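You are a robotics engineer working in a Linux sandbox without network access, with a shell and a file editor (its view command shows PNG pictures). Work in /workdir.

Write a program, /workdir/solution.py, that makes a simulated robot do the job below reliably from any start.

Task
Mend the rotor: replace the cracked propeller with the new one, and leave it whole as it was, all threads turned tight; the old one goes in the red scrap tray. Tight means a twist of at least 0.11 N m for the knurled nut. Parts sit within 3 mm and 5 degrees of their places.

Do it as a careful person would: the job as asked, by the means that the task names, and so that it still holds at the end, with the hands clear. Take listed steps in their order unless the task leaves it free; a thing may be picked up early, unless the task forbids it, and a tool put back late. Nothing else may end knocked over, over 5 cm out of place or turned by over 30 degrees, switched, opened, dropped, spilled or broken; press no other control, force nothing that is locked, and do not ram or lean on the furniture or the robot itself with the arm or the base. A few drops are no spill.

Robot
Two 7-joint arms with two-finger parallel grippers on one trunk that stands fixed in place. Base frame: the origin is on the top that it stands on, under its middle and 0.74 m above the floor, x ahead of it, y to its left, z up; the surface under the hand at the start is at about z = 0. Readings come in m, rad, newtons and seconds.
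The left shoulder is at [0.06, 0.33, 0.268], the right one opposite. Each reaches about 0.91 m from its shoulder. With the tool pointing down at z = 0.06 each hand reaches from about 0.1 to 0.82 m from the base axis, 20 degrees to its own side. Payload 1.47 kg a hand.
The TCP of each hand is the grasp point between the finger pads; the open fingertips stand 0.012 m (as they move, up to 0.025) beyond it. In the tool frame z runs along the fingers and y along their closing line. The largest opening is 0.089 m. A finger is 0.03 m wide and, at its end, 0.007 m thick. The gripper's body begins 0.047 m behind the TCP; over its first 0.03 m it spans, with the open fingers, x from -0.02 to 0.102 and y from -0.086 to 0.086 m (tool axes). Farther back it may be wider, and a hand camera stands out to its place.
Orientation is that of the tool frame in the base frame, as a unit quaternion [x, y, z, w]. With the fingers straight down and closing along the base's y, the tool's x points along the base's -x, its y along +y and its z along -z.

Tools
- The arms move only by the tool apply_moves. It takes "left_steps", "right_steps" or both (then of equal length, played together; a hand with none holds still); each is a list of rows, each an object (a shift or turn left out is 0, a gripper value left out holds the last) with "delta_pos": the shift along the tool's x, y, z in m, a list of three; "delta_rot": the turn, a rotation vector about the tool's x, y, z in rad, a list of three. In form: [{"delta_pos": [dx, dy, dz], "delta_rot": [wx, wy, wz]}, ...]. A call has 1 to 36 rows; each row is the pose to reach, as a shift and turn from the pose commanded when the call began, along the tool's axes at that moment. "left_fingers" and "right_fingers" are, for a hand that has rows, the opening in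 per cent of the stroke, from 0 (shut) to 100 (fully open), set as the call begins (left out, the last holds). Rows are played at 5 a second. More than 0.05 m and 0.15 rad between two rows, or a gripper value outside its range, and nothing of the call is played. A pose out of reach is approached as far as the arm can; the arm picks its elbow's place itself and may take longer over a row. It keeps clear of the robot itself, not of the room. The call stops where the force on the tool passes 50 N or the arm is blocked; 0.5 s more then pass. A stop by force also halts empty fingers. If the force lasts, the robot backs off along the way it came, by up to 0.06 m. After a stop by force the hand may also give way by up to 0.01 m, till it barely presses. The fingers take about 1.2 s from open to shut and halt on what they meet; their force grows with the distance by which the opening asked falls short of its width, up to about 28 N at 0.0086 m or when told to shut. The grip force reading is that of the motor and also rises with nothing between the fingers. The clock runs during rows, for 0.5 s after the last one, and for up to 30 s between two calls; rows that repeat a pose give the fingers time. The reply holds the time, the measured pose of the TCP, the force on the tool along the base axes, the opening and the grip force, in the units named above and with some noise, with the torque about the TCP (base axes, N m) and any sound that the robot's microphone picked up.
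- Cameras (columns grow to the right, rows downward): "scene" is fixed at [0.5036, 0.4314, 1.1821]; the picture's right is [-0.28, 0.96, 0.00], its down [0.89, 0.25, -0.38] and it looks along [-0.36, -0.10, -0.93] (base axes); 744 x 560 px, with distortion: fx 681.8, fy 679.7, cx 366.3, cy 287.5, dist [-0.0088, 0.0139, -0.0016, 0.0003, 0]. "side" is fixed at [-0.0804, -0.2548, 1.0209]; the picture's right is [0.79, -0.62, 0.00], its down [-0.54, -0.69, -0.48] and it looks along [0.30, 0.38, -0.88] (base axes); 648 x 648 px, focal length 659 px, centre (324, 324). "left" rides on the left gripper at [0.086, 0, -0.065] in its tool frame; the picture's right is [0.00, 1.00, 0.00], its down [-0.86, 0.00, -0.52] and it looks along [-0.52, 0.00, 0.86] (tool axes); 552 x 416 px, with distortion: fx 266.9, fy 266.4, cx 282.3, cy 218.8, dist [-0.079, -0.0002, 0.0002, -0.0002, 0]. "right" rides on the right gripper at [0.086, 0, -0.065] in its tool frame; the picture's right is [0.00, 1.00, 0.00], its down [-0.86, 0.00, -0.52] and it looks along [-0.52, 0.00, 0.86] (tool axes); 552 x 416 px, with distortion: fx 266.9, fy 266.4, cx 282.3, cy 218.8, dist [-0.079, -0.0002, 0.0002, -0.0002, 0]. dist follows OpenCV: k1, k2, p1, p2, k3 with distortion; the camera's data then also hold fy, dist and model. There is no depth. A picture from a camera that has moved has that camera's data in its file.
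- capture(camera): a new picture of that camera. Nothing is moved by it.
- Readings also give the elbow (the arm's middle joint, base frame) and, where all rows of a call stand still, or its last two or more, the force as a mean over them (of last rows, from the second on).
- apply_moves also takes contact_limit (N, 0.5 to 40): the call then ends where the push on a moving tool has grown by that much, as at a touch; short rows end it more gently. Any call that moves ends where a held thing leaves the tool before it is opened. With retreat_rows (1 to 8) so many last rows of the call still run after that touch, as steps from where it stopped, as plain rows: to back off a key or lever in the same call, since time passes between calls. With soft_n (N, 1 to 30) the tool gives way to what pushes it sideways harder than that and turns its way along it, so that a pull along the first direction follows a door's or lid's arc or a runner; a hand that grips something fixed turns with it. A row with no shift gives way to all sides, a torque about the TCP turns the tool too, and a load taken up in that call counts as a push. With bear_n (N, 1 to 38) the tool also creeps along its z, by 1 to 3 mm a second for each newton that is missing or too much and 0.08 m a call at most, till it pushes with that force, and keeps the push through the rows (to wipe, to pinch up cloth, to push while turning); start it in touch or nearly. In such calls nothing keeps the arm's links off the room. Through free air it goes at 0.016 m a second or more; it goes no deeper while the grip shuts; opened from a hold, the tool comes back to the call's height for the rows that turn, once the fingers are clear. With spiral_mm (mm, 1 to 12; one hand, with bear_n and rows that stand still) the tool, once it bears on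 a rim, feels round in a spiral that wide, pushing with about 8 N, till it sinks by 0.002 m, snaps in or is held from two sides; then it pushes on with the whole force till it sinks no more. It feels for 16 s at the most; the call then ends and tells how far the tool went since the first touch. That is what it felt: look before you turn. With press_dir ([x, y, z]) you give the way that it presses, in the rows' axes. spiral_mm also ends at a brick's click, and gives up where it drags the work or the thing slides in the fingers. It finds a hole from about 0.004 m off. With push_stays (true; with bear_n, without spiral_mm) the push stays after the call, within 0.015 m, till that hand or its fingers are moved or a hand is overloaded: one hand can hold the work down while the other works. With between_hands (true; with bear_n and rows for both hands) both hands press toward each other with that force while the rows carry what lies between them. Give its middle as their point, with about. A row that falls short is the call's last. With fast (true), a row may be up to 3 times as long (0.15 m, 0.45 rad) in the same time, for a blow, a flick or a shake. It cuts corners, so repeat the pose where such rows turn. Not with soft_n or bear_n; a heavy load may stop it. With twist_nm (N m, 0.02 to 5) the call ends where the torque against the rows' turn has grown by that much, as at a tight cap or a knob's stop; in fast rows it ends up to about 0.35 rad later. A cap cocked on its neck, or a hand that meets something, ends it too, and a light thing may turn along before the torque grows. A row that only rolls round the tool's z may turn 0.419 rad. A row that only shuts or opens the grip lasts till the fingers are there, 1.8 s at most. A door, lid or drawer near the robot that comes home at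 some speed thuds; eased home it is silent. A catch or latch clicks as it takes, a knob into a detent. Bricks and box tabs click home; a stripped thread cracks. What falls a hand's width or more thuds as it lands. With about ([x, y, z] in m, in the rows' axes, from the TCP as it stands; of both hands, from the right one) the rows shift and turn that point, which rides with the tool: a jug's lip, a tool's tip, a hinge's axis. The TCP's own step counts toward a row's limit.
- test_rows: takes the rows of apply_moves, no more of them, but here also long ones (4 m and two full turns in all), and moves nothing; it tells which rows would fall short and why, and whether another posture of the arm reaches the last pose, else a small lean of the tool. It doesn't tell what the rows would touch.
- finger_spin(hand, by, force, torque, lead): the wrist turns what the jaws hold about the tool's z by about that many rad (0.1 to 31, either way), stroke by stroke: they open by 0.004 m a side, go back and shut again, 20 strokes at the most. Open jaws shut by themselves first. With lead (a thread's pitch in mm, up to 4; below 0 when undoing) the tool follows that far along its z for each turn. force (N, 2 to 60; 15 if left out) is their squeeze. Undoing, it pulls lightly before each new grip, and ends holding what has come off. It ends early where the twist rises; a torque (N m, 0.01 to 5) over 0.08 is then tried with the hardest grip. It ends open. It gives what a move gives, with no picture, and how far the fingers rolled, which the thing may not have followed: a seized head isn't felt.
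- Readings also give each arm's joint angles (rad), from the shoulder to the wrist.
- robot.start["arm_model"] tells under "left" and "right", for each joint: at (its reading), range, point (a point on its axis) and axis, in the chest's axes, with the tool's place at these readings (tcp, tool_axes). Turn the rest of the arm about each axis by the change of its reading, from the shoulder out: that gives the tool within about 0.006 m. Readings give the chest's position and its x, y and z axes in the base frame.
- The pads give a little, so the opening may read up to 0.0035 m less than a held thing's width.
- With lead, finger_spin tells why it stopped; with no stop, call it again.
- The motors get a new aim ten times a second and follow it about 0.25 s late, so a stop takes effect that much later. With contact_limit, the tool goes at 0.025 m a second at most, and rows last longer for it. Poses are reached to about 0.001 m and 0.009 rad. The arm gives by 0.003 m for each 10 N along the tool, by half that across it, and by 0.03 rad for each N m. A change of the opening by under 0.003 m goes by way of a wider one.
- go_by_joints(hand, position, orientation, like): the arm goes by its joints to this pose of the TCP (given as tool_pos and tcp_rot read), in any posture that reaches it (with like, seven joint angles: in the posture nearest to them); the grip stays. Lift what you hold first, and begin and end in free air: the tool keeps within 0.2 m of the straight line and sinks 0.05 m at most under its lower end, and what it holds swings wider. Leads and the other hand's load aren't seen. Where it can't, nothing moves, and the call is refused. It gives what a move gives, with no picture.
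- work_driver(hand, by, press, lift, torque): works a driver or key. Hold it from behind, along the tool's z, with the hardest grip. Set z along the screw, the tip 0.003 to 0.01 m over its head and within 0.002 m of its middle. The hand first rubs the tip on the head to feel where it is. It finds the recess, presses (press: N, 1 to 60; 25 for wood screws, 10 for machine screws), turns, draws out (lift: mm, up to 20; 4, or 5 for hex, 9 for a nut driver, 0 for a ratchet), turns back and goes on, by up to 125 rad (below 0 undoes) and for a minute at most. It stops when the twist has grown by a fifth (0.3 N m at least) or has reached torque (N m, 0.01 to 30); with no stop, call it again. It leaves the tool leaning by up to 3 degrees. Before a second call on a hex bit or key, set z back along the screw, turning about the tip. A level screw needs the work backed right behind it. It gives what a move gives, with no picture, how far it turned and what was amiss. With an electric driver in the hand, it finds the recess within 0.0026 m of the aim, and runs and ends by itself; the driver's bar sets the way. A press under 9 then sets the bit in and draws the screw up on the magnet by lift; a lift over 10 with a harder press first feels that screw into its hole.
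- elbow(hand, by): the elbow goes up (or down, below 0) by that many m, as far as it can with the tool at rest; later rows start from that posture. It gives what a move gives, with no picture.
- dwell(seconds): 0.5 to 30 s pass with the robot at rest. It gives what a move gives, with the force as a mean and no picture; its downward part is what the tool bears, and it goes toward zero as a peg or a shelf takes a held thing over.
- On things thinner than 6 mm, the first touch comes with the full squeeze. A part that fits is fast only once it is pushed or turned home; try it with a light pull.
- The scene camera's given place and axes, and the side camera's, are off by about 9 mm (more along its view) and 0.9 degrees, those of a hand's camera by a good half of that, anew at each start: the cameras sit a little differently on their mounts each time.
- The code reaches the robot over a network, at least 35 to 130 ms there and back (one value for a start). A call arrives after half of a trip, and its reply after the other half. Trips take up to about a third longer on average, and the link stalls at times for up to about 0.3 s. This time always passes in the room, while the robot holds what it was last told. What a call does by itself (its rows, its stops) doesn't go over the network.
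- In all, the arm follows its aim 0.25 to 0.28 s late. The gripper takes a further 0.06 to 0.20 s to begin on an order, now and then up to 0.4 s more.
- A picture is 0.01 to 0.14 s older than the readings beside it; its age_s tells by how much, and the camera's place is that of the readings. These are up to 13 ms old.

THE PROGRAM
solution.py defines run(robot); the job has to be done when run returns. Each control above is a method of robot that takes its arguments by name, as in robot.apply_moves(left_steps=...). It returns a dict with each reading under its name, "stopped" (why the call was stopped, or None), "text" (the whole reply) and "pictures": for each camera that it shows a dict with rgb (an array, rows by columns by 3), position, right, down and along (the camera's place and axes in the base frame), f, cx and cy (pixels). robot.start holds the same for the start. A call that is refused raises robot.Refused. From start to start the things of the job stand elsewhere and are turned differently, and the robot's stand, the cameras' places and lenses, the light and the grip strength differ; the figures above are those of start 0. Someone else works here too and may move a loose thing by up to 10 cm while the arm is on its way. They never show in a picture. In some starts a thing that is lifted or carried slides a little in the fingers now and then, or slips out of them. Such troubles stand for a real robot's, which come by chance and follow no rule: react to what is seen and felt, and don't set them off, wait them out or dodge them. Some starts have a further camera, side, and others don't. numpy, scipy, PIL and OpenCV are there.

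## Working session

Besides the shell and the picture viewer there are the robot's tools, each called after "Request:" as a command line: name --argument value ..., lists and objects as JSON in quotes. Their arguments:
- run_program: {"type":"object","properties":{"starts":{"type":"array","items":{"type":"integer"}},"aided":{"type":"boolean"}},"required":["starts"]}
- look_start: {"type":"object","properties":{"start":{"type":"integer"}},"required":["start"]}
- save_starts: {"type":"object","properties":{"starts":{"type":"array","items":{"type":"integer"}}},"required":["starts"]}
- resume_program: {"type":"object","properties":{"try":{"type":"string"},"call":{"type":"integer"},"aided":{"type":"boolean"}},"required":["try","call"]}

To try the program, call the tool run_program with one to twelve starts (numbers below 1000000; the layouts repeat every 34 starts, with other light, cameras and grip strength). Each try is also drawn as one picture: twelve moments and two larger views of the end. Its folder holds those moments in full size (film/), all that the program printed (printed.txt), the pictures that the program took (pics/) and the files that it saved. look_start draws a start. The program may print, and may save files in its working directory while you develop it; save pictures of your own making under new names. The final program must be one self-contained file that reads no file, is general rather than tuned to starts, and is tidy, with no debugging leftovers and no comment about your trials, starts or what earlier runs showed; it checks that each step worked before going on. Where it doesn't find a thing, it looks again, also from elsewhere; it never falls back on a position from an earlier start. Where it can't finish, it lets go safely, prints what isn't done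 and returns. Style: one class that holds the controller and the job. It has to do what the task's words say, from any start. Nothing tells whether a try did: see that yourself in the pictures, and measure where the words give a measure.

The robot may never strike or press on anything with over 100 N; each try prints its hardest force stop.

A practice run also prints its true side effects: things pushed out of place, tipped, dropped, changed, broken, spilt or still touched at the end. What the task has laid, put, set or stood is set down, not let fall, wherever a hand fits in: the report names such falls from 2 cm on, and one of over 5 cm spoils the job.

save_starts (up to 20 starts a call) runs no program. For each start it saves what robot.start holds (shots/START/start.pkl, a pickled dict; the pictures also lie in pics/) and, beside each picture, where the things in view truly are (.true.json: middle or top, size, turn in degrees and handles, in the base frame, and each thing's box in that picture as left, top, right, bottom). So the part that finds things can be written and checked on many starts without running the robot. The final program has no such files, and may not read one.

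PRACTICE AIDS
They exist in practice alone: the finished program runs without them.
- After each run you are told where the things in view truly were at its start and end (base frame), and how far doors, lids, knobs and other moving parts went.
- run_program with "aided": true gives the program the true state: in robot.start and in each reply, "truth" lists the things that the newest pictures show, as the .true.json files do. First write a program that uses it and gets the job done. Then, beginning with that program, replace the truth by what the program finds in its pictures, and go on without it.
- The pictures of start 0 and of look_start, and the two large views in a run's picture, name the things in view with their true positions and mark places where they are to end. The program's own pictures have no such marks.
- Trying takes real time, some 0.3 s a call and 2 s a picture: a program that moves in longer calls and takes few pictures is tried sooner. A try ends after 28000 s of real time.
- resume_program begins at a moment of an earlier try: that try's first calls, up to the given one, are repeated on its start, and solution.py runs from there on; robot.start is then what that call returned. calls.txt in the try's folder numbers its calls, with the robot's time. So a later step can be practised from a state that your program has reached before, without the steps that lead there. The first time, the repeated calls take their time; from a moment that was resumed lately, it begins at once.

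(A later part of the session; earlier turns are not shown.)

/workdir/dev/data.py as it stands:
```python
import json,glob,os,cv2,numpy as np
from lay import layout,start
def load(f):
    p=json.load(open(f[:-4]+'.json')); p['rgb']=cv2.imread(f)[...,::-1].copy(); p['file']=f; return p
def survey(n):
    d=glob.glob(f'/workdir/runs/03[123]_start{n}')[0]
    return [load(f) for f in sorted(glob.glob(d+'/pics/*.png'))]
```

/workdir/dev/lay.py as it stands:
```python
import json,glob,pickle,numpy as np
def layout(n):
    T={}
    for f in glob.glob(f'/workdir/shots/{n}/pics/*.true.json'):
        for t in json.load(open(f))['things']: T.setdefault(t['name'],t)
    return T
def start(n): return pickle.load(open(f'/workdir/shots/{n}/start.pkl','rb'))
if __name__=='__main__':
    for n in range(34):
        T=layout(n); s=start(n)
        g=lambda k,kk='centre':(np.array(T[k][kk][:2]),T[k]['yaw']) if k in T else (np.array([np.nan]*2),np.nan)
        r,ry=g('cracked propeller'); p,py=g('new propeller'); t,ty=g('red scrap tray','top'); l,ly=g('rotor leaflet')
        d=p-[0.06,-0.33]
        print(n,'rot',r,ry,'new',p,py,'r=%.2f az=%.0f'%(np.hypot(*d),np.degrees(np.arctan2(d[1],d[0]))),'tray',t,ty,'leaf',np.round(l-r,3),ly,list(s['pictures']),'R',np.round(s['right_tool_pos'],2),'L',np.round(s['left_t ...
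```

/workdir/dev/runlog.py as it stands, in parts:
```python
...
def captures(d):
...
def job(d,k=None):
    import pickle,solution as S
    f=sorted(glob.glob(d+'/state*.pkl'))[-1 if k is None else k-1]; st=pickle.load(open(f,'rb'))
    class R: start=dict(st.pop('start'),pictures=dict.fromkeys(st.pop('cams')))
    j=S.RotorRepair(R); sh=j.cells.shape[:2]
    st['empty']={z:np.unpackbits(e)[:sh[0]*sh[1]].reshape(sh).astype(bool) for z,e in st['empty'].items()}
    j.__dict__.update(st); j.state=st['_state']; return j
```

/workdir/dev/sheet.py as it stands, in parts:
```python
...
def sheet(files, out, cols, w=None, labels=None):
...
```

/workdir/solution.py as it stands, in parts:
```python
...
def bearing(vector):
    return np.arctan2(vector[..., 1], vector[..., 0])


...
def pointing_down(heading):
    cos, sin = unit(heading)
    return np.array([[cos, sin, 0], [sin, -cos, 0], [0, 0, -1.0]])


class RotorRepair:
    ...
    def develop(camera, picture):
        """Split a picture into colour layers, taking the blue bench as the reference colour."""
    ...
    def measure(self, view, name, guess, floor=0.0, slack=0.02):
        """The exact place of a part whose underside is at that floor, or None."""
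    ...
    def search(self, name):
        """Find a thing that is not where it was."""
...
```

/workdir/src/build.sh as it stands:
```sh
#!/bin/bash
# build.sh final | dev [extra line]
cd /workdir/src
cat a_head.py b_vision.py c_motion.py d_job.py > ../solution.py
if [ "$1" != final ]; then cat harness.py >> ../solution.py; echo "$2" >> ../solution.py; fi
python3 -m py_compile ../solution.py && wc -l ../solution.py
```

```bash
cd /workdir; cat src/harness.py; cat dev/exp.sh dev/xbase.py dev/why.sh dev/ed.py dev/runlog.py
```

```text
# ---- development harness (not part of the final program)
import json as _json, time as _time, traceback as _tb, pickle as _pickle
np.set_printoptions(precision=4, suppress=True, linewidth=250)
_LOG = open('log.txt', 'w', buffering=1)
def _log(*a): print(*a, file=_LOG)
def _f(v):
    if isinstance(v, np.ndarray): return np.array2string(v, threshold=12).replace('\n', '') if v.size <= 12 else f'<{v.shape}>'
    if isinstance(v, float): return f'{v:.4f}'
    if isinstance(v, (list, tuple)): return '[' + ','.join(_f(x) for x in v[:6]) + ']'
    if isinstance(v, Record): return getattr(v, 'camera', None) or getattr(v, 'colour', '')
    if callable(v): return getattr(v, '__name__', 'fn')
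    if isinstance(v, dict): return str(list(v))
    return str(v)
class _Proxy:
    def __init__(s, r):
        s._r = r; s.start = r.start; s.Refused = r.Refused; s.n = 0; s.truth = r.start.get('truth', []); s.t = 0; s.known = []
    def __getattr__(s, name):
        fn = getattr(s._r, name)
        def call(**kw):
            s.n += 1
            try: r = fn(**kw)
            except s.Refused as e:
                _log(f'#{s.n} {name} REFUSED {e}'); raise
            h = kw.get('hand') or ('left' if 'left_steps' in kw else 'right')
            ex = [l[:260] for l in r['text'].split('\n') if not l.startswith(('left_', 'right_', 'chest', 't:', 'hardest', 'stops so', 'left joints allow', 'right joints allow'))]
            ex = [l.replace('the force on the tool changed by as much as was asked; the commanded pose now lies on the row\'s line, as far along as the tool got', 'touch').replace('the commanded pose is now the measured one', 'c=m').replace('stopped in ', '').replace(' (right hand)', '').replace('the right tool went since the first touch', 'went') for l in ex]
            o = {k.replace('right_fingers', 'f').replace('left_fingers', 'f').replace('contact_limit', 'cl'): round(v, 2) if isinstance(v, float) else v for k, v in kw.items() if not k.endswith('steps') and k not in ('hand', 'orientation', 'like', 'position')}
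            if name == 'capture':
                s.truth = r.get('truth', [])
                _log(f'#{s.n} capture {kw["camera"]}')
                now = [(t['name'], str(t.get('centre') or t.get('top')), t.get('yaw'), t.get('tilt')) for t in s.truth]
                new = [x for x in now if x not in s.known]; s.known = [x for x in s.known if x[0] not in [y[0] for y in new] or x[0] == 'knurled nut'][-30:] + new
                if new: _log('   T', *[' '.join(map(str, x)) + ';' for x in new])
            elif name == 'test_rows':
                if 'every row is in reach' not in r['text']: _log(f'#{s.n} test_rows', ex[:2])
            else:
                s.t = r['t']; R = Rotation.from_quat(r[h + '_tcp_rot']).as_matrix()
                _log(f'#{s.n} t={r["t"]:.0f} {name[:5].replace('apply', '')}{h[0].upper()} n={len(kw.get(h + "_steps", []))}', o or '', r[h + '_tool_pos'], f'psi {np.degrees(bearing(R[:, 0])):.1f}', 'F', r[h + '_wrist_force'], 'Mz', r[h + '_moment'][2], 'op', r[h + '_opening'], ex or '', 'q', *[f'{a:.2f}' for a in r[h + '_joint angles'][:4]], 'E', *[f'{a:.2f}' for a in r[h + '_elbow']])
            return r
        return call
def _trace(cls, names):
    for name in names:
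        def make(fn, name):
            def wrapped(self, *a, **k):
                if name in _ENTER: _log(f'>> {name}', *[_f(x) for x in a])
                try: r = fn(self, *a, **k)
                except Exception as e:
                    if not getattr(e, 'told', 0):
                        e.told = 1; _log(f'!! {name}: {type(e).__name__} {e}')
                    raise
                if name not in _ENTER and not (name in ('spot', 'spot_rotor') and r[0] < 0.4): _log(f'   = {name}', *[_f(x) for x in a], '->', _f(r))
                if name == 'calibrate': _log('   mount', self.mount[self.hand] * 1000)
                if name == 'in_hand': _log('   offset', _f(r @ pointing_down(self.pose()[3])[:2, :2] * 1000), 'lift', _f(self.lift))
                return r
            return wrapped
        if hasattr(cls, name): setattr(cls, name, make(getattr(cls, name), name))
_ENTER = 'survey gauge_rotor make_room take_off gauge_studs scrap fit screw_on pick_up park use search unscrew lift_off start_thread draw_out grasp lower tighten upright inspect'.split()
_trace(RotorRepair, _ENTER + 'measure spot spot_rotor calibrate in_hand free_places reach_nut hole_pair'.split())
_persist = RotorRepair.persist
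def _saving(self, step, *a):
    r = _persist(self, step, *a)
    d = {k: v for k, v in self.__dict__.items() if k not in ('robot', 'cells', 'state', 'setbacks')}
    d['start'] = {k: v for k, v in self.robot.start.items() if k != 'pictures'}; d['cams'] = list(self.robot.start['pictures'])
    d.pop('steps', 0); d['_state'] = {k: v for k, v in self.state.items() if k != 'pictures'}
    d['empty'] = {z: np.packbits(e) for z, e in self.empty.items()}
    self.robot.k = getattr(self.robot, '__dict__').get('k', 0) + 1
    _pickle.dump(d, open(f'state{self.robot.k:02d}_{self.robot.n}.pkl', 'wb'))
    if self.robot.k >= STOP_AFTER: raise SystemError('stop')
    return r
RotorRepair.persist = _saving
STOP_AFTER = 99
RESUME = EXPERIMENT = None
def run(robot):
    p = _Proxy(robot); t = _time.time(); c = _time.process_time()
    try:
        if RESUME:
            d = _pickle.load(open(RESUME, 'rb')); k, p.n = map(int, RESUME.split('state')[-1][:-4].split('_')); p.k = k
            p.start = dict(d.pop('start'), pictures=dict.fromkeys(d.pop('cams')))
            job = RotorRepair(p); shape = job.cells.shape[:2]
            d['empty'] = {z: np.unpackbits(e)[:shape[0] * shape[1]].reshape(shape).astype(bool) for z, e in d['empty'].items()}
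            job.__dict__.update(d); job.state = d['_state']; steps = job.steps()[k:]; job.steps = lambda: steps
            EXPERIMENT(job) if EXPERIMENT else job.run()
        else: RotorRepair(p).run()
    except SystemError: pass
    except Exception: print(_tb.format_exc()[-700:]); _log(_tb.format_exc())
    print(f'calls {p.n} sim {p.t:.0f} real {_time.time() - t:.0f} cpu {_time.process_time() - c:.0f}')
#!/bin/bash
# exp.sh run start stateNo file.py : build a resumed experiment; prints the call number
cd /workdir; f=$(ls $PWD/runs/$1_start$2/state$3_*.pkl)
src/build.sh dev "TRIES=4; RESUME='$f'" >/dev/null; cat dev/xbase.py >> solution.py; [ -n "$4" ] && cat $4 >> solution.py; python3 -m py_compile solution.py; basename $f

def tru(job, name):
    return [(t['name'], t.get('centre'), t['size'], t['yaw'], t.get('tilt')) for t in job.robot.truth if name in t['name']]
def drop(job, to=None, step=0.03):
    """let the load fall while moving to a pose, as a slip would"""
    name = job.load; job.load = None; here = job.pose()
    poses = job.line(here, to, step, 0.14) if to is not None else [here] * 3
    job.play(poses, job.opening() + 0.008)
    job.play([job.pose()] * 3, 0)
    job.places[name] = np.array([*job.tcp()[:2], job.pose()[3] - (PARTS[name].turn or 0.0)])
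def report(job, key):
    job.look('scene'); a = tru(job, key); job.look('side'); a += tru(job, key); job.look(); a += tru(job, key)
    a = {str(t[1]): t for t in a}
    print(key, [(t[1], t[3], t[4]) for t in a.values()])
    return list(a.values())
#!/bin/bash
# why.sh run start [nth=1] [before=12] [after=0]
f=/workdir/runs/$1_start$2/log.txt
n=$(grep -n '^!!' $f | sed -n "${3:-1}p" | cut -d: -f1)
sed -n "$((n-${4:-12})),$((n+${5:-0}))p" $f | sed 's/hand would fall short: //; s/another posture of the arm reaches the last pose/OTHER/; s/no clear posture reaches the last pose from here/NONE/; s/ Mz [-0-9.]*//' | { [ -z "$Q" ] && sed 's/ *q [-0-9. ]* E [-0-9. ]*$//' || cat; } | grep -v 'elbowR\|elbowL\|^>> use' | cut -c1-${W:-200}
import re
def sub(f,a,b):
    f='/workdir/src/'+f; s=open(f).read(); assert s.count(a)==1,(f,a,s.count(a)); open(f,'w').write(s.replace(a,b))
def method(f,name,new):
    """replace a whole method"""
    f='/workdir/src/'+f; s=open(f).read()
    m=re.search(r'(    @staticmethod\n)?    def '+name+r'\(.*?(?=\n\n    (def|@|#) |\n\n    @|\n\n\n|\Z)',s,re.S); assert m,name
    rest=s[m.end():]
    if not new.strip(): rest=rest[2:]
    open(f,'w').write(s[:m.start()]+new.strip('\n')+(rest if rest else '\n\n'))
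"""captures of a run with the true places known at that time"""
import re,glob,json,numpy as np,sys
sys.path.insert(0,'/workdir/dev'); sys.path.insert(0,'/workdir')
from data import load
def captures(d):
    fs=[f for f in sorted(glob.glob(d+'/pics/*.png'),key=lambda f:int(f.split('/')[-1].split('_')[0])) if not f.split('/')[-1].startswith('000')]
    L=open(d+'/log.txt').read().split('\n'); out=[]; step=''; mount={}; hand='right'
    for i,l in enumerate(L):
        if l.startswith('>>'): step=l
        m=re.match(r'#(\d+) capture (\w+)',l)
        if m:
            hand=m.group(2); after=[]
            for k in L[i+1:]:
                if not k.startswith('   '): break
                after.append(k)
            out.append(dict(call=int(m.group(1)),cam=hand,step=step,after=after,mount=dict(mount),line=i))
        if l.startswith('   mount'): mount[hand]=np.array(l.split('[')[1].strip(' ]').split(),float)/1000
    assert len(out)==len(fs),(len(out),len(fs))
    for o,f in zip(out,fs): o['file']=f
    return out
def job(d,k=None):
    import pickle,solution as S
    f=sorted(glob.glob(d+'/state*.pkl'))[-1 if k is None else k-1]; st=pickle.load(open(f,'rb'))
    class R: start=dict(st.pop('start'),pictures=dict.fromkeys(st.pop('cams')))
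    j=S.RotorRepair(R); sh=j.cells.shape[:2]
    st['empty']={z:np.unpackbits(e)[:sh[0]*sh[1]].reshape(sh).astype(bool) for z,e in st['empty'].items()}
    j.__dict__.update(st); j.state=st['_state']; return j
```

```bash
cd /workdir; cat dev/s2.py; cat /tmp/t.py 2>/dev/null | head -30; sed -i 's/    class R: start=dict(st.pop(.start.),pictures=dict.fromkeys(st.pop(.cams.)))/&; Refused=Exception/' dev/runlog.py; tail -6 dev/runlog.py; python3 dev/s2.py 2>&1 | tail -20; grep -h "   offset" runs/040_start*/log.txt | awk '{print $2,$3,$4,$5,$6,$7}' | head -24; ls runs | tail -30 | tr '\n' ' '
```

```text
import re,glob,numpy as np,collections
np.set_printoptions(precision=1,suppress=True,linewidth=200)
num=lambda s:np.array(s.replace(',',' ').split(),float)
R=collections.defaultdict(list)
for f in sorted(glob.glob('/workdir/runs/04[02]_*/log.txt')+glob.glob('/workdir/runs/037_*/log.txt')):
    L=open(f).read().split('\n'); e0=None
    for i,l in enumerate(L):
        m=re.search(r'= measure \w+ (.*?) \[.*-> \[(.*)\]',l)
        if m: place=num(m.group(2)); nm=m.group(1)
        if l.startswith('>> grasp'):
            m=re.search(r'\} \[(.*?)\] psi (\S+)',L[i+1]); p=num(m.group(1)); h=np.radians(float(m.group(2)))
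            e0=((place[:2]-p[:2])@[np.cos(h),np.sin(h)]*1000, ) if l.endswith('0.0000') else None; name=l[9:-7]
        if l.startswith('   offset') and e0 and name!='spinner':
            e1=num(re.search(r'\[(.*)\]',l).group(1))
            R[name.split()[-1]].append((e0[0],e1[0],e1[1],e1[0]-e0[0]))
            if abs(e1[0]-e0[0])>1.5: print(f[14:-8],name,np.array(R[name.split()[-1]][-1]))
for k,v in R.items():
    v=np.array(v); v=v[np.abs(v[:,3])<2.5]; print(k,len(v),v.mean(0).round(2).tolist(),v.std(0).round(2).tolist())
import sys; sys.path.insert(0,'/workdir/dev')
from runlog import *
from lay import start
from scipy.spatial.transform import Rotation as R
np.set_printoptions(precision=4,suppress=True,linewidth=200)
for n in range(4):
    s=start(n); p=s['pictures']['right']; print(R.from_quat(s['right_tcp_rot']).inv().apply(np.array(p['position'])-s['right_tool_pos']))
import solution as S
j=job('/workdir/runs/042_start24'); j.mount.pop('left',0)
for c in captures('/workdir/runs/042_start24'):
    if 295<=c['call']<=307 and c['cam']=='left':
        v=j.develop('left',load(c['file'])); print(c['call'],[(round(s,2),(1000*(p-[0.4231,0.0626])).round().astype(int).tolist()) for s,p in j.holes(v,np.array([0.4231,0.0626]),0.042,0.013)])
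    import pickle,solution as S
    f=sorted(glob.glob(d+'/state*.pkl'))[-1 if k is None else k-1]; st=pickle.load(open(f,'rb'))
    class R: start=dict(st.pop('start'),pictures=dict.fromkeys(st.pop('cams'))); Refused=Exception
    j=S.RotorRepair(R); sh=j.cells.shape[:2]
    st['empty']={z:np.unpackbits(e)[:sh[0]*sh[1]].reshape(sh).astype(bool) for z,e in st['empty'].items()}
    j.__dict__.update(st); j.state=st['_state']; return j
040_start18 first nut [-0.2  2.2 -0.4  2.4]
040_start2 first nut [ 0.7 -1.   0.6 -1.6]
040_start20 first nut [ 0.4 -1.8  0.1 -2.2]
040_start20 second nut [-0.2 -1.8 -0.1 -1.6]
040_start21 plate [-0.1  2.2 -0.   2.3]
040_start8 plate [1.8 3.8 0.6 2. ]
040_start8 first nut [ 0.4 -1.4  0.6 -1.8]
042_start25 plate [-1.1  2.2  0.8  3.3]
042_start25 first nut [ 0.6 -1.3  0.6 -1.9]
042_start25 second nut [ 1.1 -0.7  0.8 -1.8]
042_start30 new propeller [ 0.4  2.6 -0.7  2.2]
042_start32 new propeller [-0.3  1.4 -0.5  1.8]
042_start41 new propeller [0.4 5.4 1.1 5. ]
042_start41 plate [ 0.   3.6 -0.9  3.6]
042_start43 new propeller [-0.1  1.5 -0.7  1.6]
042_start43 second nut [-0.2  1.7 -0.4  1.9]
042_start61 plate [-0.8  2.1 -1.1  2.9]
propeller 44 [0.87, 1.32, -0.1, 0.45] [3.56, 3.78, 0.69, 0.91]
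plate 25 [-0.36, -0.17, -0.19, 0.19] [0.84, 1.5, 0.71, 1.12]
nut 60 [-0.2, -0.15, -0.13, 0.04] [0.99, 1.28, 0.69, 1.1]
[-1.0514 0.0442] lift 0.0268  
[-0.8879 1.3296] lift 0.0211  
[-0.6677 0.1021] lift 0.0332  
[-0.0917 0.3672] lift 0.0333  
[0. 0.] lift 0.0665  
[-0.5863 0.8837] lift 0.0276  
[1.6007 0.1946] lift 0.0221  
[-0.7531 0.6141] lift 0.0327  
[0.1842 1.1626] lift 0.0340  
[0. 0.] lift 0.0660  
[-1.6542 -1.1177] lift 0.0266  
[-3.2041 -0.3658] lift 0.0223  
[ 0.5394 -1.0026] lift 0.0332 
[-0.1172 -0.9337] lift 0.0331  
[0. 0.] lift 0.0662  
[ 0.6367 -0.9199] lift 0.0277 
[-2.4903 -0.3411] lift 0.0213  
[ 1.3168 -1.0073] lift 0.0332 
[ 0.7609 -0.9752] lift 0.0325 
[0. 0.] lift 0.0652  
[-1.405 1.2634] lift 0.0263  
[ 0.8007 -0.1974] lift 0.0225 
[-1.4725 1.2743] lift 0.0327  
[1.6576 1.097 ] lift 0.0327 
037_start4 037_start6 038_start19 039_start19 040_start11 040_start12 040_start13 040_start14 040_start17 040_start18 040_start19 040_start2 040_start20 040_start21 040_start26 040_start8 041_start8 042_start22 042_start24 042_start25 042_start28 042_start30 042_start31 042_start32 042_start41 042_start43 042_start49 042_start57 042_start61 043_start8 
```

```bash
cd /workdir; cat dev/data.py; cat dev/base.py; ls dev shots | tr '\n' ' '
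```

```text
import json,glob,os,cv2,numpy as np
from lay import layout,start
def load(f):
    p=json.load(open(f[:-4]+'.json')); p['rgb']=cv2.imread(f)[...,::-1].copy(); p['file']=f; return p
def survey(n):
    d=glob.glob(f'/workdir/runs/03[123]_start{n}')[0]
    return [load(f) for f in sorted(glob.glob(d+'/pics/*.png'))]
import numpy as np, time, cv2, pickle
from scipy.spatial.transform import Rotation as Rot
np.set_printoptions(precision=4,suppress=True,linewidth=200)
def down(yaw,tilt=0.0):
    return Rot.from_euler('z',yaw).as_matrix()@np.diag([-1.,1,-1])@Rot.from_euler('y',tilt).as_matrix()
class B:
    def __init__(s,robot):
        s.r=robot; s.last=robot.start
    def pose(s,h):
        return np.array(s.last[h+'_tool_pos']),Rot.from_quat(s.last[h+'_tcp_rot']).as_matrix()
    def yaw(s,h):
        R=s.pose(h)[1]; return np.degrees(np.arctan2(-R[1,0],-R[0,0]))
    def rows(s,h,p,R,step=0.04,rstep=0.13,hold=0):
        p0,R0=s.pose(h)
        if R is None: R=R0
        d=R0.T@(np.array(p)-p0); w=Rot.from_matrix(R0.T@R).as_rotvec()
        n=int(max(1,np.ceil(np.linalg.norm(d)/step),np.ceil(np.linalg.norm(w)/rstep)))
        rows=[{'delta_pos':(d*k/n).tolist(),'delta_rot':(w*k/n).tolist()} for k in range(1,n+1)]
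        return rows+[rows[-1]]*hold
    def call(s,name,verbose=True,**kw):
        t=time.time()
        r=getattr(s.r,name)(**kw)
        if 'left_tool_pos' in r: s.last=r
        h=kw.get('hand') or ('left' if 'left_steps' in kw else 'right')
        if verbose:
            ex=[l[:100] if l.startswith("stopped in row") else l for l in r["text"].split("\n") if not l.startswith(("hardest","stops so",'left_','right_','chest','t:','left joints','right joints'))]
            print(name,{k:v for k,v in kw.items() if not k.endswith('steps')},'t',r.get('t'),[r.get(h+k) for k in('_tool_pos','_wrist_force','_moment','_opening','_gripper_force')],'yaw %.1f'%s.yaw(h),ex,'%.1fs'%(time.time()-t))
        return r
    def move(s,h,p,R=None,f=None,step=0.04,rstep=0.13,hold=0,**kw):
        rows=s.rows(h,p,R,step,rstep,hold)
        while len(rows)>36:
            s.call('apply_moves',**{h+'_steps':rows[:30]})
            rows=s.rows(h,p,R,step,rstep,hold)
        if f is not None: kw[h+'_fingers']=f
        return s.call('apply_moves',**{h+'_steps':rows},**kw)
    def grip(s,h,f,n=1):
        return s.call('apply_moves',**{h+'_steps':[{}]*n,h+'_fingers':f})
    def cap(s,c):
        r=s.call('capture',verbose=False,camera=c); s.truth=r.get('truth',[]); return r['pictures'][c]
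class Arm:
    def __init__(s,start,h):
        m=start['arm_model'][h]
        C=np.array(start['chest axes']).T; c=np.array(start['chest position'])
        s.at=np.array(m['at']); s.range=np.array(m['range'])
        s.pt=np.array(m['point'])@C.T+c; s.ax=np.array(m['axis'])@C.T
        s.ax/=np.linalg.norm(s.ax,axis=1)[:,None]
        s.tcp=C@np.array(m['tcp'])+c; s.R=C@np.array(m['tool_axes']).T
    def fk(s,q):
        R=np.eye(3); t=np.zeros(3); P=[];A=[]
        for i in range(7):
            p=R@s.pt[i]+t; a=R@s.ax[i]; P.append(p);A.append(a)
            Q=Rot.from_rotvec(a*(q[i]-s.at[i])).as_matrix()
            R=Q@R; t=Q@(t-p)+p
        return R@s.tcp+t,R@s.R,np.array(P),np.array(A)
    def ik(s,p,R,q0,fixed=(),it=200):
        q=np.array(q0,float); free=[i for i in range(7) if i not in fixed]
        for _ in range(it):
            t,Q,P,A=s.fk(q)
            e=np.r_[p-t,0.3*Rot.from_matrix(R@Q.T).as_rotvec()]
            if np.linalg.norm(e)<1e-5: break
            J=np.vstack([np.cross(A,t-P).T,0.3*A.T])[:,free]
            d=J.T@np.linalg.solve(J@J.T+1e-4*np.eye(6),e)
            q[free]+=d*min(1,0.3/np.abs(d).max())
            q=np.clip(q,s.range[:,0],s.range[:,1])
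        return q,np.linalg.norm(e)
def quat(R): return Rot.from_matrix(R).as_quat().tolist()
def park(b):
    L=Arm(b.r.start,'left'); q=np.array([0.5,-0.6,-1.6,1.5,0,1.3,0.]); p,R,P,A=L.fk(q)
    b.call('go_by_joints',verbose=False,hand='left',position=p.tolist(),orientation=quat(R),like=q.tolist())
def tr(b,name):
    return [(t['name'],t.get('centre'),t['size'],t['yaw'],t.get('tilt')) for t in b.truth if name in t['name']]
def mv(b,p,yaw=None,f=None,step=0.04,hold=3,h='right',**kw):
    return b.move(h,p,None if yaw is None else down(np.radians(yaw)),f=f,step=step,hold=hold,**kw)
def roll(b,deg,f=None,pre=0,dz=0.0,post=0,h='right',**kw):
    n=int(np.ceil(abs(np.radians(deg))/0.41))
    rows=[{}]*pre+[{'delta_rot':[0,0,-np.radians(deg)*k/n],'delta_pos':[0,0,-dz*k/n]} for k in range(1,n+1)]
    rows+=[rows[-1]]*post
    if f is not None: kw[h+'_fingers']=f
    return b.call('apply_moves',**{h+'_steps':rows},**kw)
def pull_free(b,h='right'):
    r=b.call('apply_moves',right_steps=[{'delta_pos':[0,0,-0.0015*k]} for k in range(1,5)],contact_limit=5)
    return r['stopped'] is None
def unscrew(b,xy,first_test,y0=-240,span=140):
    for i in range(25):
        b.call('apply_moves',verbose=False,right_steps=[{}]*4+[{'delta_rot':[0,0,-np.radians(span)*k/6]} for k in range(1,7)],right_fingers=0)
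        if i>=first_test:
            if pull_free(b): return
        p,R=b.pose('right'); d=R.T@(np.array([*xy,0.1015])-p)
        b.call('apply_moves',verbose=False,right_steps=[{}]*3+[{'delta_pos':(d*k/6).tolist(),'delta_rot':[0,0,np.radians(span)*k/6]} for k in range(1,7)],right_fingers=34)
def setdown(b,xy,yaw,z,f):
    p=b.pose('right')[0]
    mv(b,[p[0],p[1],0.14],hold=0)
    mv(b,[*xy,0.14],yaw,hold=0)
    mv(b,[*xy,z+0.01],yaw)
    mv(b,[*xy,z-0.01],yaw,step=0.002,hold=0,contact_limit=3)
    b.cap('right')
    b.grip('right',f)
    mv(b,[*xy,z+0.04],yaw)
    b.cap('right')
    mv(b,[*xy,0.14],yaw,hold=0)
class C(B):
    """tracks the commanded pose"""
    def __init__(s,robot):
        B.__init__(s,robot); s.cmd={h:B.pose(s,h) for h in('left','right')}
    def meas(s,h): return B.pose(s,h)
    def pose(s,h): return s.cmd[h]
    def yaw(s,h):
        R=s.meas(h)[1]; return np.degrees(np.arctan2(-R[1,0],-R[0,0]))
    def call(s,name,verbose=True,**kw):
        r=B.call(s,name,verbose,**kw)
        for h in('left','right'):
            if name=='apply_moves' and h+'_steps' in kw:
                if r['stopped'] or 'bear_n' in kw or 'soft_n' in kw or 'out of reach' in r['text']: s.cmd[h]=s.meas(h)
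                else:
                    p,R=s.cmd[h]; w=kw[h+'_steps'][-1]
                    s.cmd[h]=(p+R@np.array(w.get('delta_pos',[0,0,0])),R@Rot.from_rotvec(w.get('delta_rot',[0,0,0])).as_matrix())
            elif name in('finger_spin','go_by_joints') and kw['hand']==h: s.cmd[h]=s.meas(h)
        return r
def settle(b,p,h='right',n=3,tol=0.0004,gain=1.0):
    p=np.array(p,float)
    for i in range(n):
        e=p-b.meas(h)[0]
        if np.linalg.norm(e[:2])<tol and abs(e[2])<0.001: break
        b.move(h,b.cmd[h][0]+gain*e,hold=1)
def settle2(b,p,h='right',n=3,tol=0.0006):
    p=np.array(p,float)
    for i in range(n):
        e=p-B.pose(b,h)[0]
        if np.linalg.norm(e[:2])<tol and abs(e[2])<0.001: break
        b.call('apply_moves',verbose=False,**{h+'_steps':[{'delta_pos':(B.pose(b,h)[1].T@e).tolist()}]*2})
def mz(b,n=6,h='right'):
    return np.mean([b.call('apply_moves',verbose=False,**{h+'_steps':[{}]})[h+'_moment'] for i in range(n)],0)
dev: __pycache__ base.py data.py e1.py e10.py e11.py e12.py e13.py e14.py e15.py e16.py e17.py e18.py e19.py e2.py e20.py e21.py e22.py e23.py e3.py e4.py e5.py e6.py e7.py e8.py e9.py ed.py exp.sh last.sh lay.py runlog.py s1.py s2.py sheet.py t1.py t2.py t3.py t4.py v1.py v2.py v3.py why.sh xbase.py  shots: 0 1 10 11 12 13 14 15 16 17 18 19 2 20 21 22 23 24 25 26 27 28 29 3 30 31 32 33 4 5 6 7 8 9 
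```

```bash
cd /workdir; src/build.sh final; cat > dev/s3.py <<'E'
import sys; sys.path.insert(0,'/workdir/dev')
from runlog import *
import solution as S, collections
np.set_printoptions(precision=1,suppress=True,linewidth=200)
num=lambda s:np.array(s.replace(',',' ').split(),float)
R=collections.defaultdict(list)
for d in sorted(glob.glob('/workdir/runs/04[02]_*')):
    j=job(d); ref={}
    for c in captures(d):
        if c['cam'] not in('left','right'): continue
        a='\n'.join(c['after']); m=re.search(r'= measure \w+ (.*?) \[(.*?)\].*-> \[(.*)\]',a)
        if not m: continue
        nm=m.group(1); p=load(c['file']); j.mount=c['mount']; pos=np.array(p['position']); h=S.bearing(np.array(p['right']))+np.pi/2
        ax=S.pointing_down(h)[:2,:2]; place=num(m.group(3))
        if '   offset' not in a: ref[nm]=(pos[2],(place[:2]-pos[:2])@ax); continue
        v=j.develop(c['cam'],p); q=j.measure(v,nm,num(m.group(2)),pos[2]-ref[nm][0])
        e=((q[:2]-pos[:2])@ax-ref[nm][1])*1000; R[nm.split()[-1]].append([*e,((q[:2]-pos[:2])@ax)[1]*1000])
        if abs(e[0])>1: print(d[14:],nm,e)
for k,v in R.items():
    v=np.array(v); v=v[np.abs(v[:,0])<2.5]; print(k,len(v),v.mean(0).round(2).tolist(),v.std(0).round(2).tolist())
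E
python3 dev/s3.py; python3 /tmp/t.py
```

```text
1144 ../solution.py
040_start12 first nut [ 1.2 -1. ]
040_start17 plate [2.1 1. ]
040_start17 second nut [-1.1  2.5]
040_start19 plate [ 1.2 -0.3]
040_start8 plate [ 2.3 -1.8]
042_start25 new propeller [2.  1.8]
042_start25 plate [ 1.3 -1.2]
042_start32 new propeller [ 1.6 -0.1]
042_start32 plate [ 1.6 -1. ]
042_start41 new propeller [4.6 0.1]
042_start41 plate [ 2.9 -0.2]
042_start43 plate [1.1 0.9]
042_start49 new propeller [1.2 3.7]
042_start61 plate [3.3 1.1]
042_start61 first nut [-1.3 -1.1]
propeller 23 [0.7, 0.64, -0.03] [0.5, 1.63, 0.22]
plate 21 [0.53, -0.27, -0.1] [0.81, 1.17, 0.29]
nut 43 [-0.03, -0.11, -0.07] [0.53, 1.15, 0.23]
[ 0.0854 -0.0002 -0.0658]
[ 0.0869  0.0009 -0.0656]
[ 0.086  -0.0007 -0.0656]
[ 0.086  -0.0011 -0.0656]
295 [(1.15, [0, -4]), (1.09, [22, -4]), (1.04, [-23, -3]), (0.31, [37, -12])]
298 [(0.89, [-26, 3]), (0.83, [-4, 3]), (0.53, [19, 2]), (0.22, [32, 0])]
301 [(1.08, [-24, 1]), (0.78, [-1, 1]), (0.59, [36, -6]), (0.4, [21, 1]), (0.21, [36, 11])]
304 [(1.2, [-1, -3]), (0.78, [-23, -3]), (0.76, [23, -4]), (0.28, [36, -13])]
307 [(0.94, [-28, 3]), (0.84, [-5, 3]), (0.63, [18, 2])]
```

```bash
cd /workdir; ls runs/043_start8/pics | tail -22 | tr '\n' ' '; cat runs/043_start8/printed.txt | cut -c1-250; cat dev/sheet.py
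```

```text
378_side.json 378_side.png 379_right.json 379_right.png 384_right.json 384_right.png 386_right.json 386_right.png 390_right.json 390_right.png 404_scene.json 404_scene.png 405_side.json 405_side.png 406_right.json 406_right.png 418_scene.json 418_scene.png 419_side.json 419_side.png 420_right.json 420_right.png [] None
spinner [([0.361, 0.12, 0.028], -61.0, 0)]
spinner [([0.364, 0.111, 0.028], -64.0, 0)]
spinner [([0.411, 0.097, 0.028], -60.0, 0)]
spinner [([0.412, 0.088, 0.046], 1.0, 53)]
nut [([0.245, 0.322, 0.079], -80.0, 0), ([0.301, 0.079, 0.01], -19.0, 0)]
nut [([0.245, 0.322, 0.079], -80.0, 0), ([0.26, 0.257, 0.019], -147.0, 90)]
plate [([0.297, 0.305, 0.042], -128.0, 171)]
calls 374 sim 615 real 199 cpu 14
import sys, cv2, numpy as np
def sheet(files, out, cols, w=None, labels=None):
    ims=[]
    for i,f in enumerate(files):
        im=cv2.imread(f) if isinstance(f,str) else f.copy()
        if w: im=cv2.resize(im,(w,int(im.shape[0]*w/im.shape[1])),interpolation=cv2.INTER_AREA if w<im.shape[1] else cv2.INTER_CUBIC)
        if labels: cv2.putText(im,str(labels[i]),(5,20),0,0.6,(0,255,255),2)
        ims.append(im)
    H=max(i.shape[0] for i in ims); W=max(i.shape[1] for i in ims)
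    rows=(len(ims)+cols-1)//cols
    S=np.zeros((H*rows,W*cols,3),np.uint8)
    for k,im in enumerate(ims):
        r,c=divmod(k,cols); S[r*H:r*H+im.shape[0],c*W:c*W+im.shape[1]]=im
    cv2.imwrite(out,S)
```

```bash
cd /workdir; python3 -c "
import sys; sys.path.insert(0,'dev')
from sheet import sheet
d='runs/043_start8/pics/'
sheet([d+'390_right.png',d+'406_right.png',d+'420_right.png',d+'419_side.png'],'/tmp/a.png',2,w=700)"
```

```text
(no output)
```

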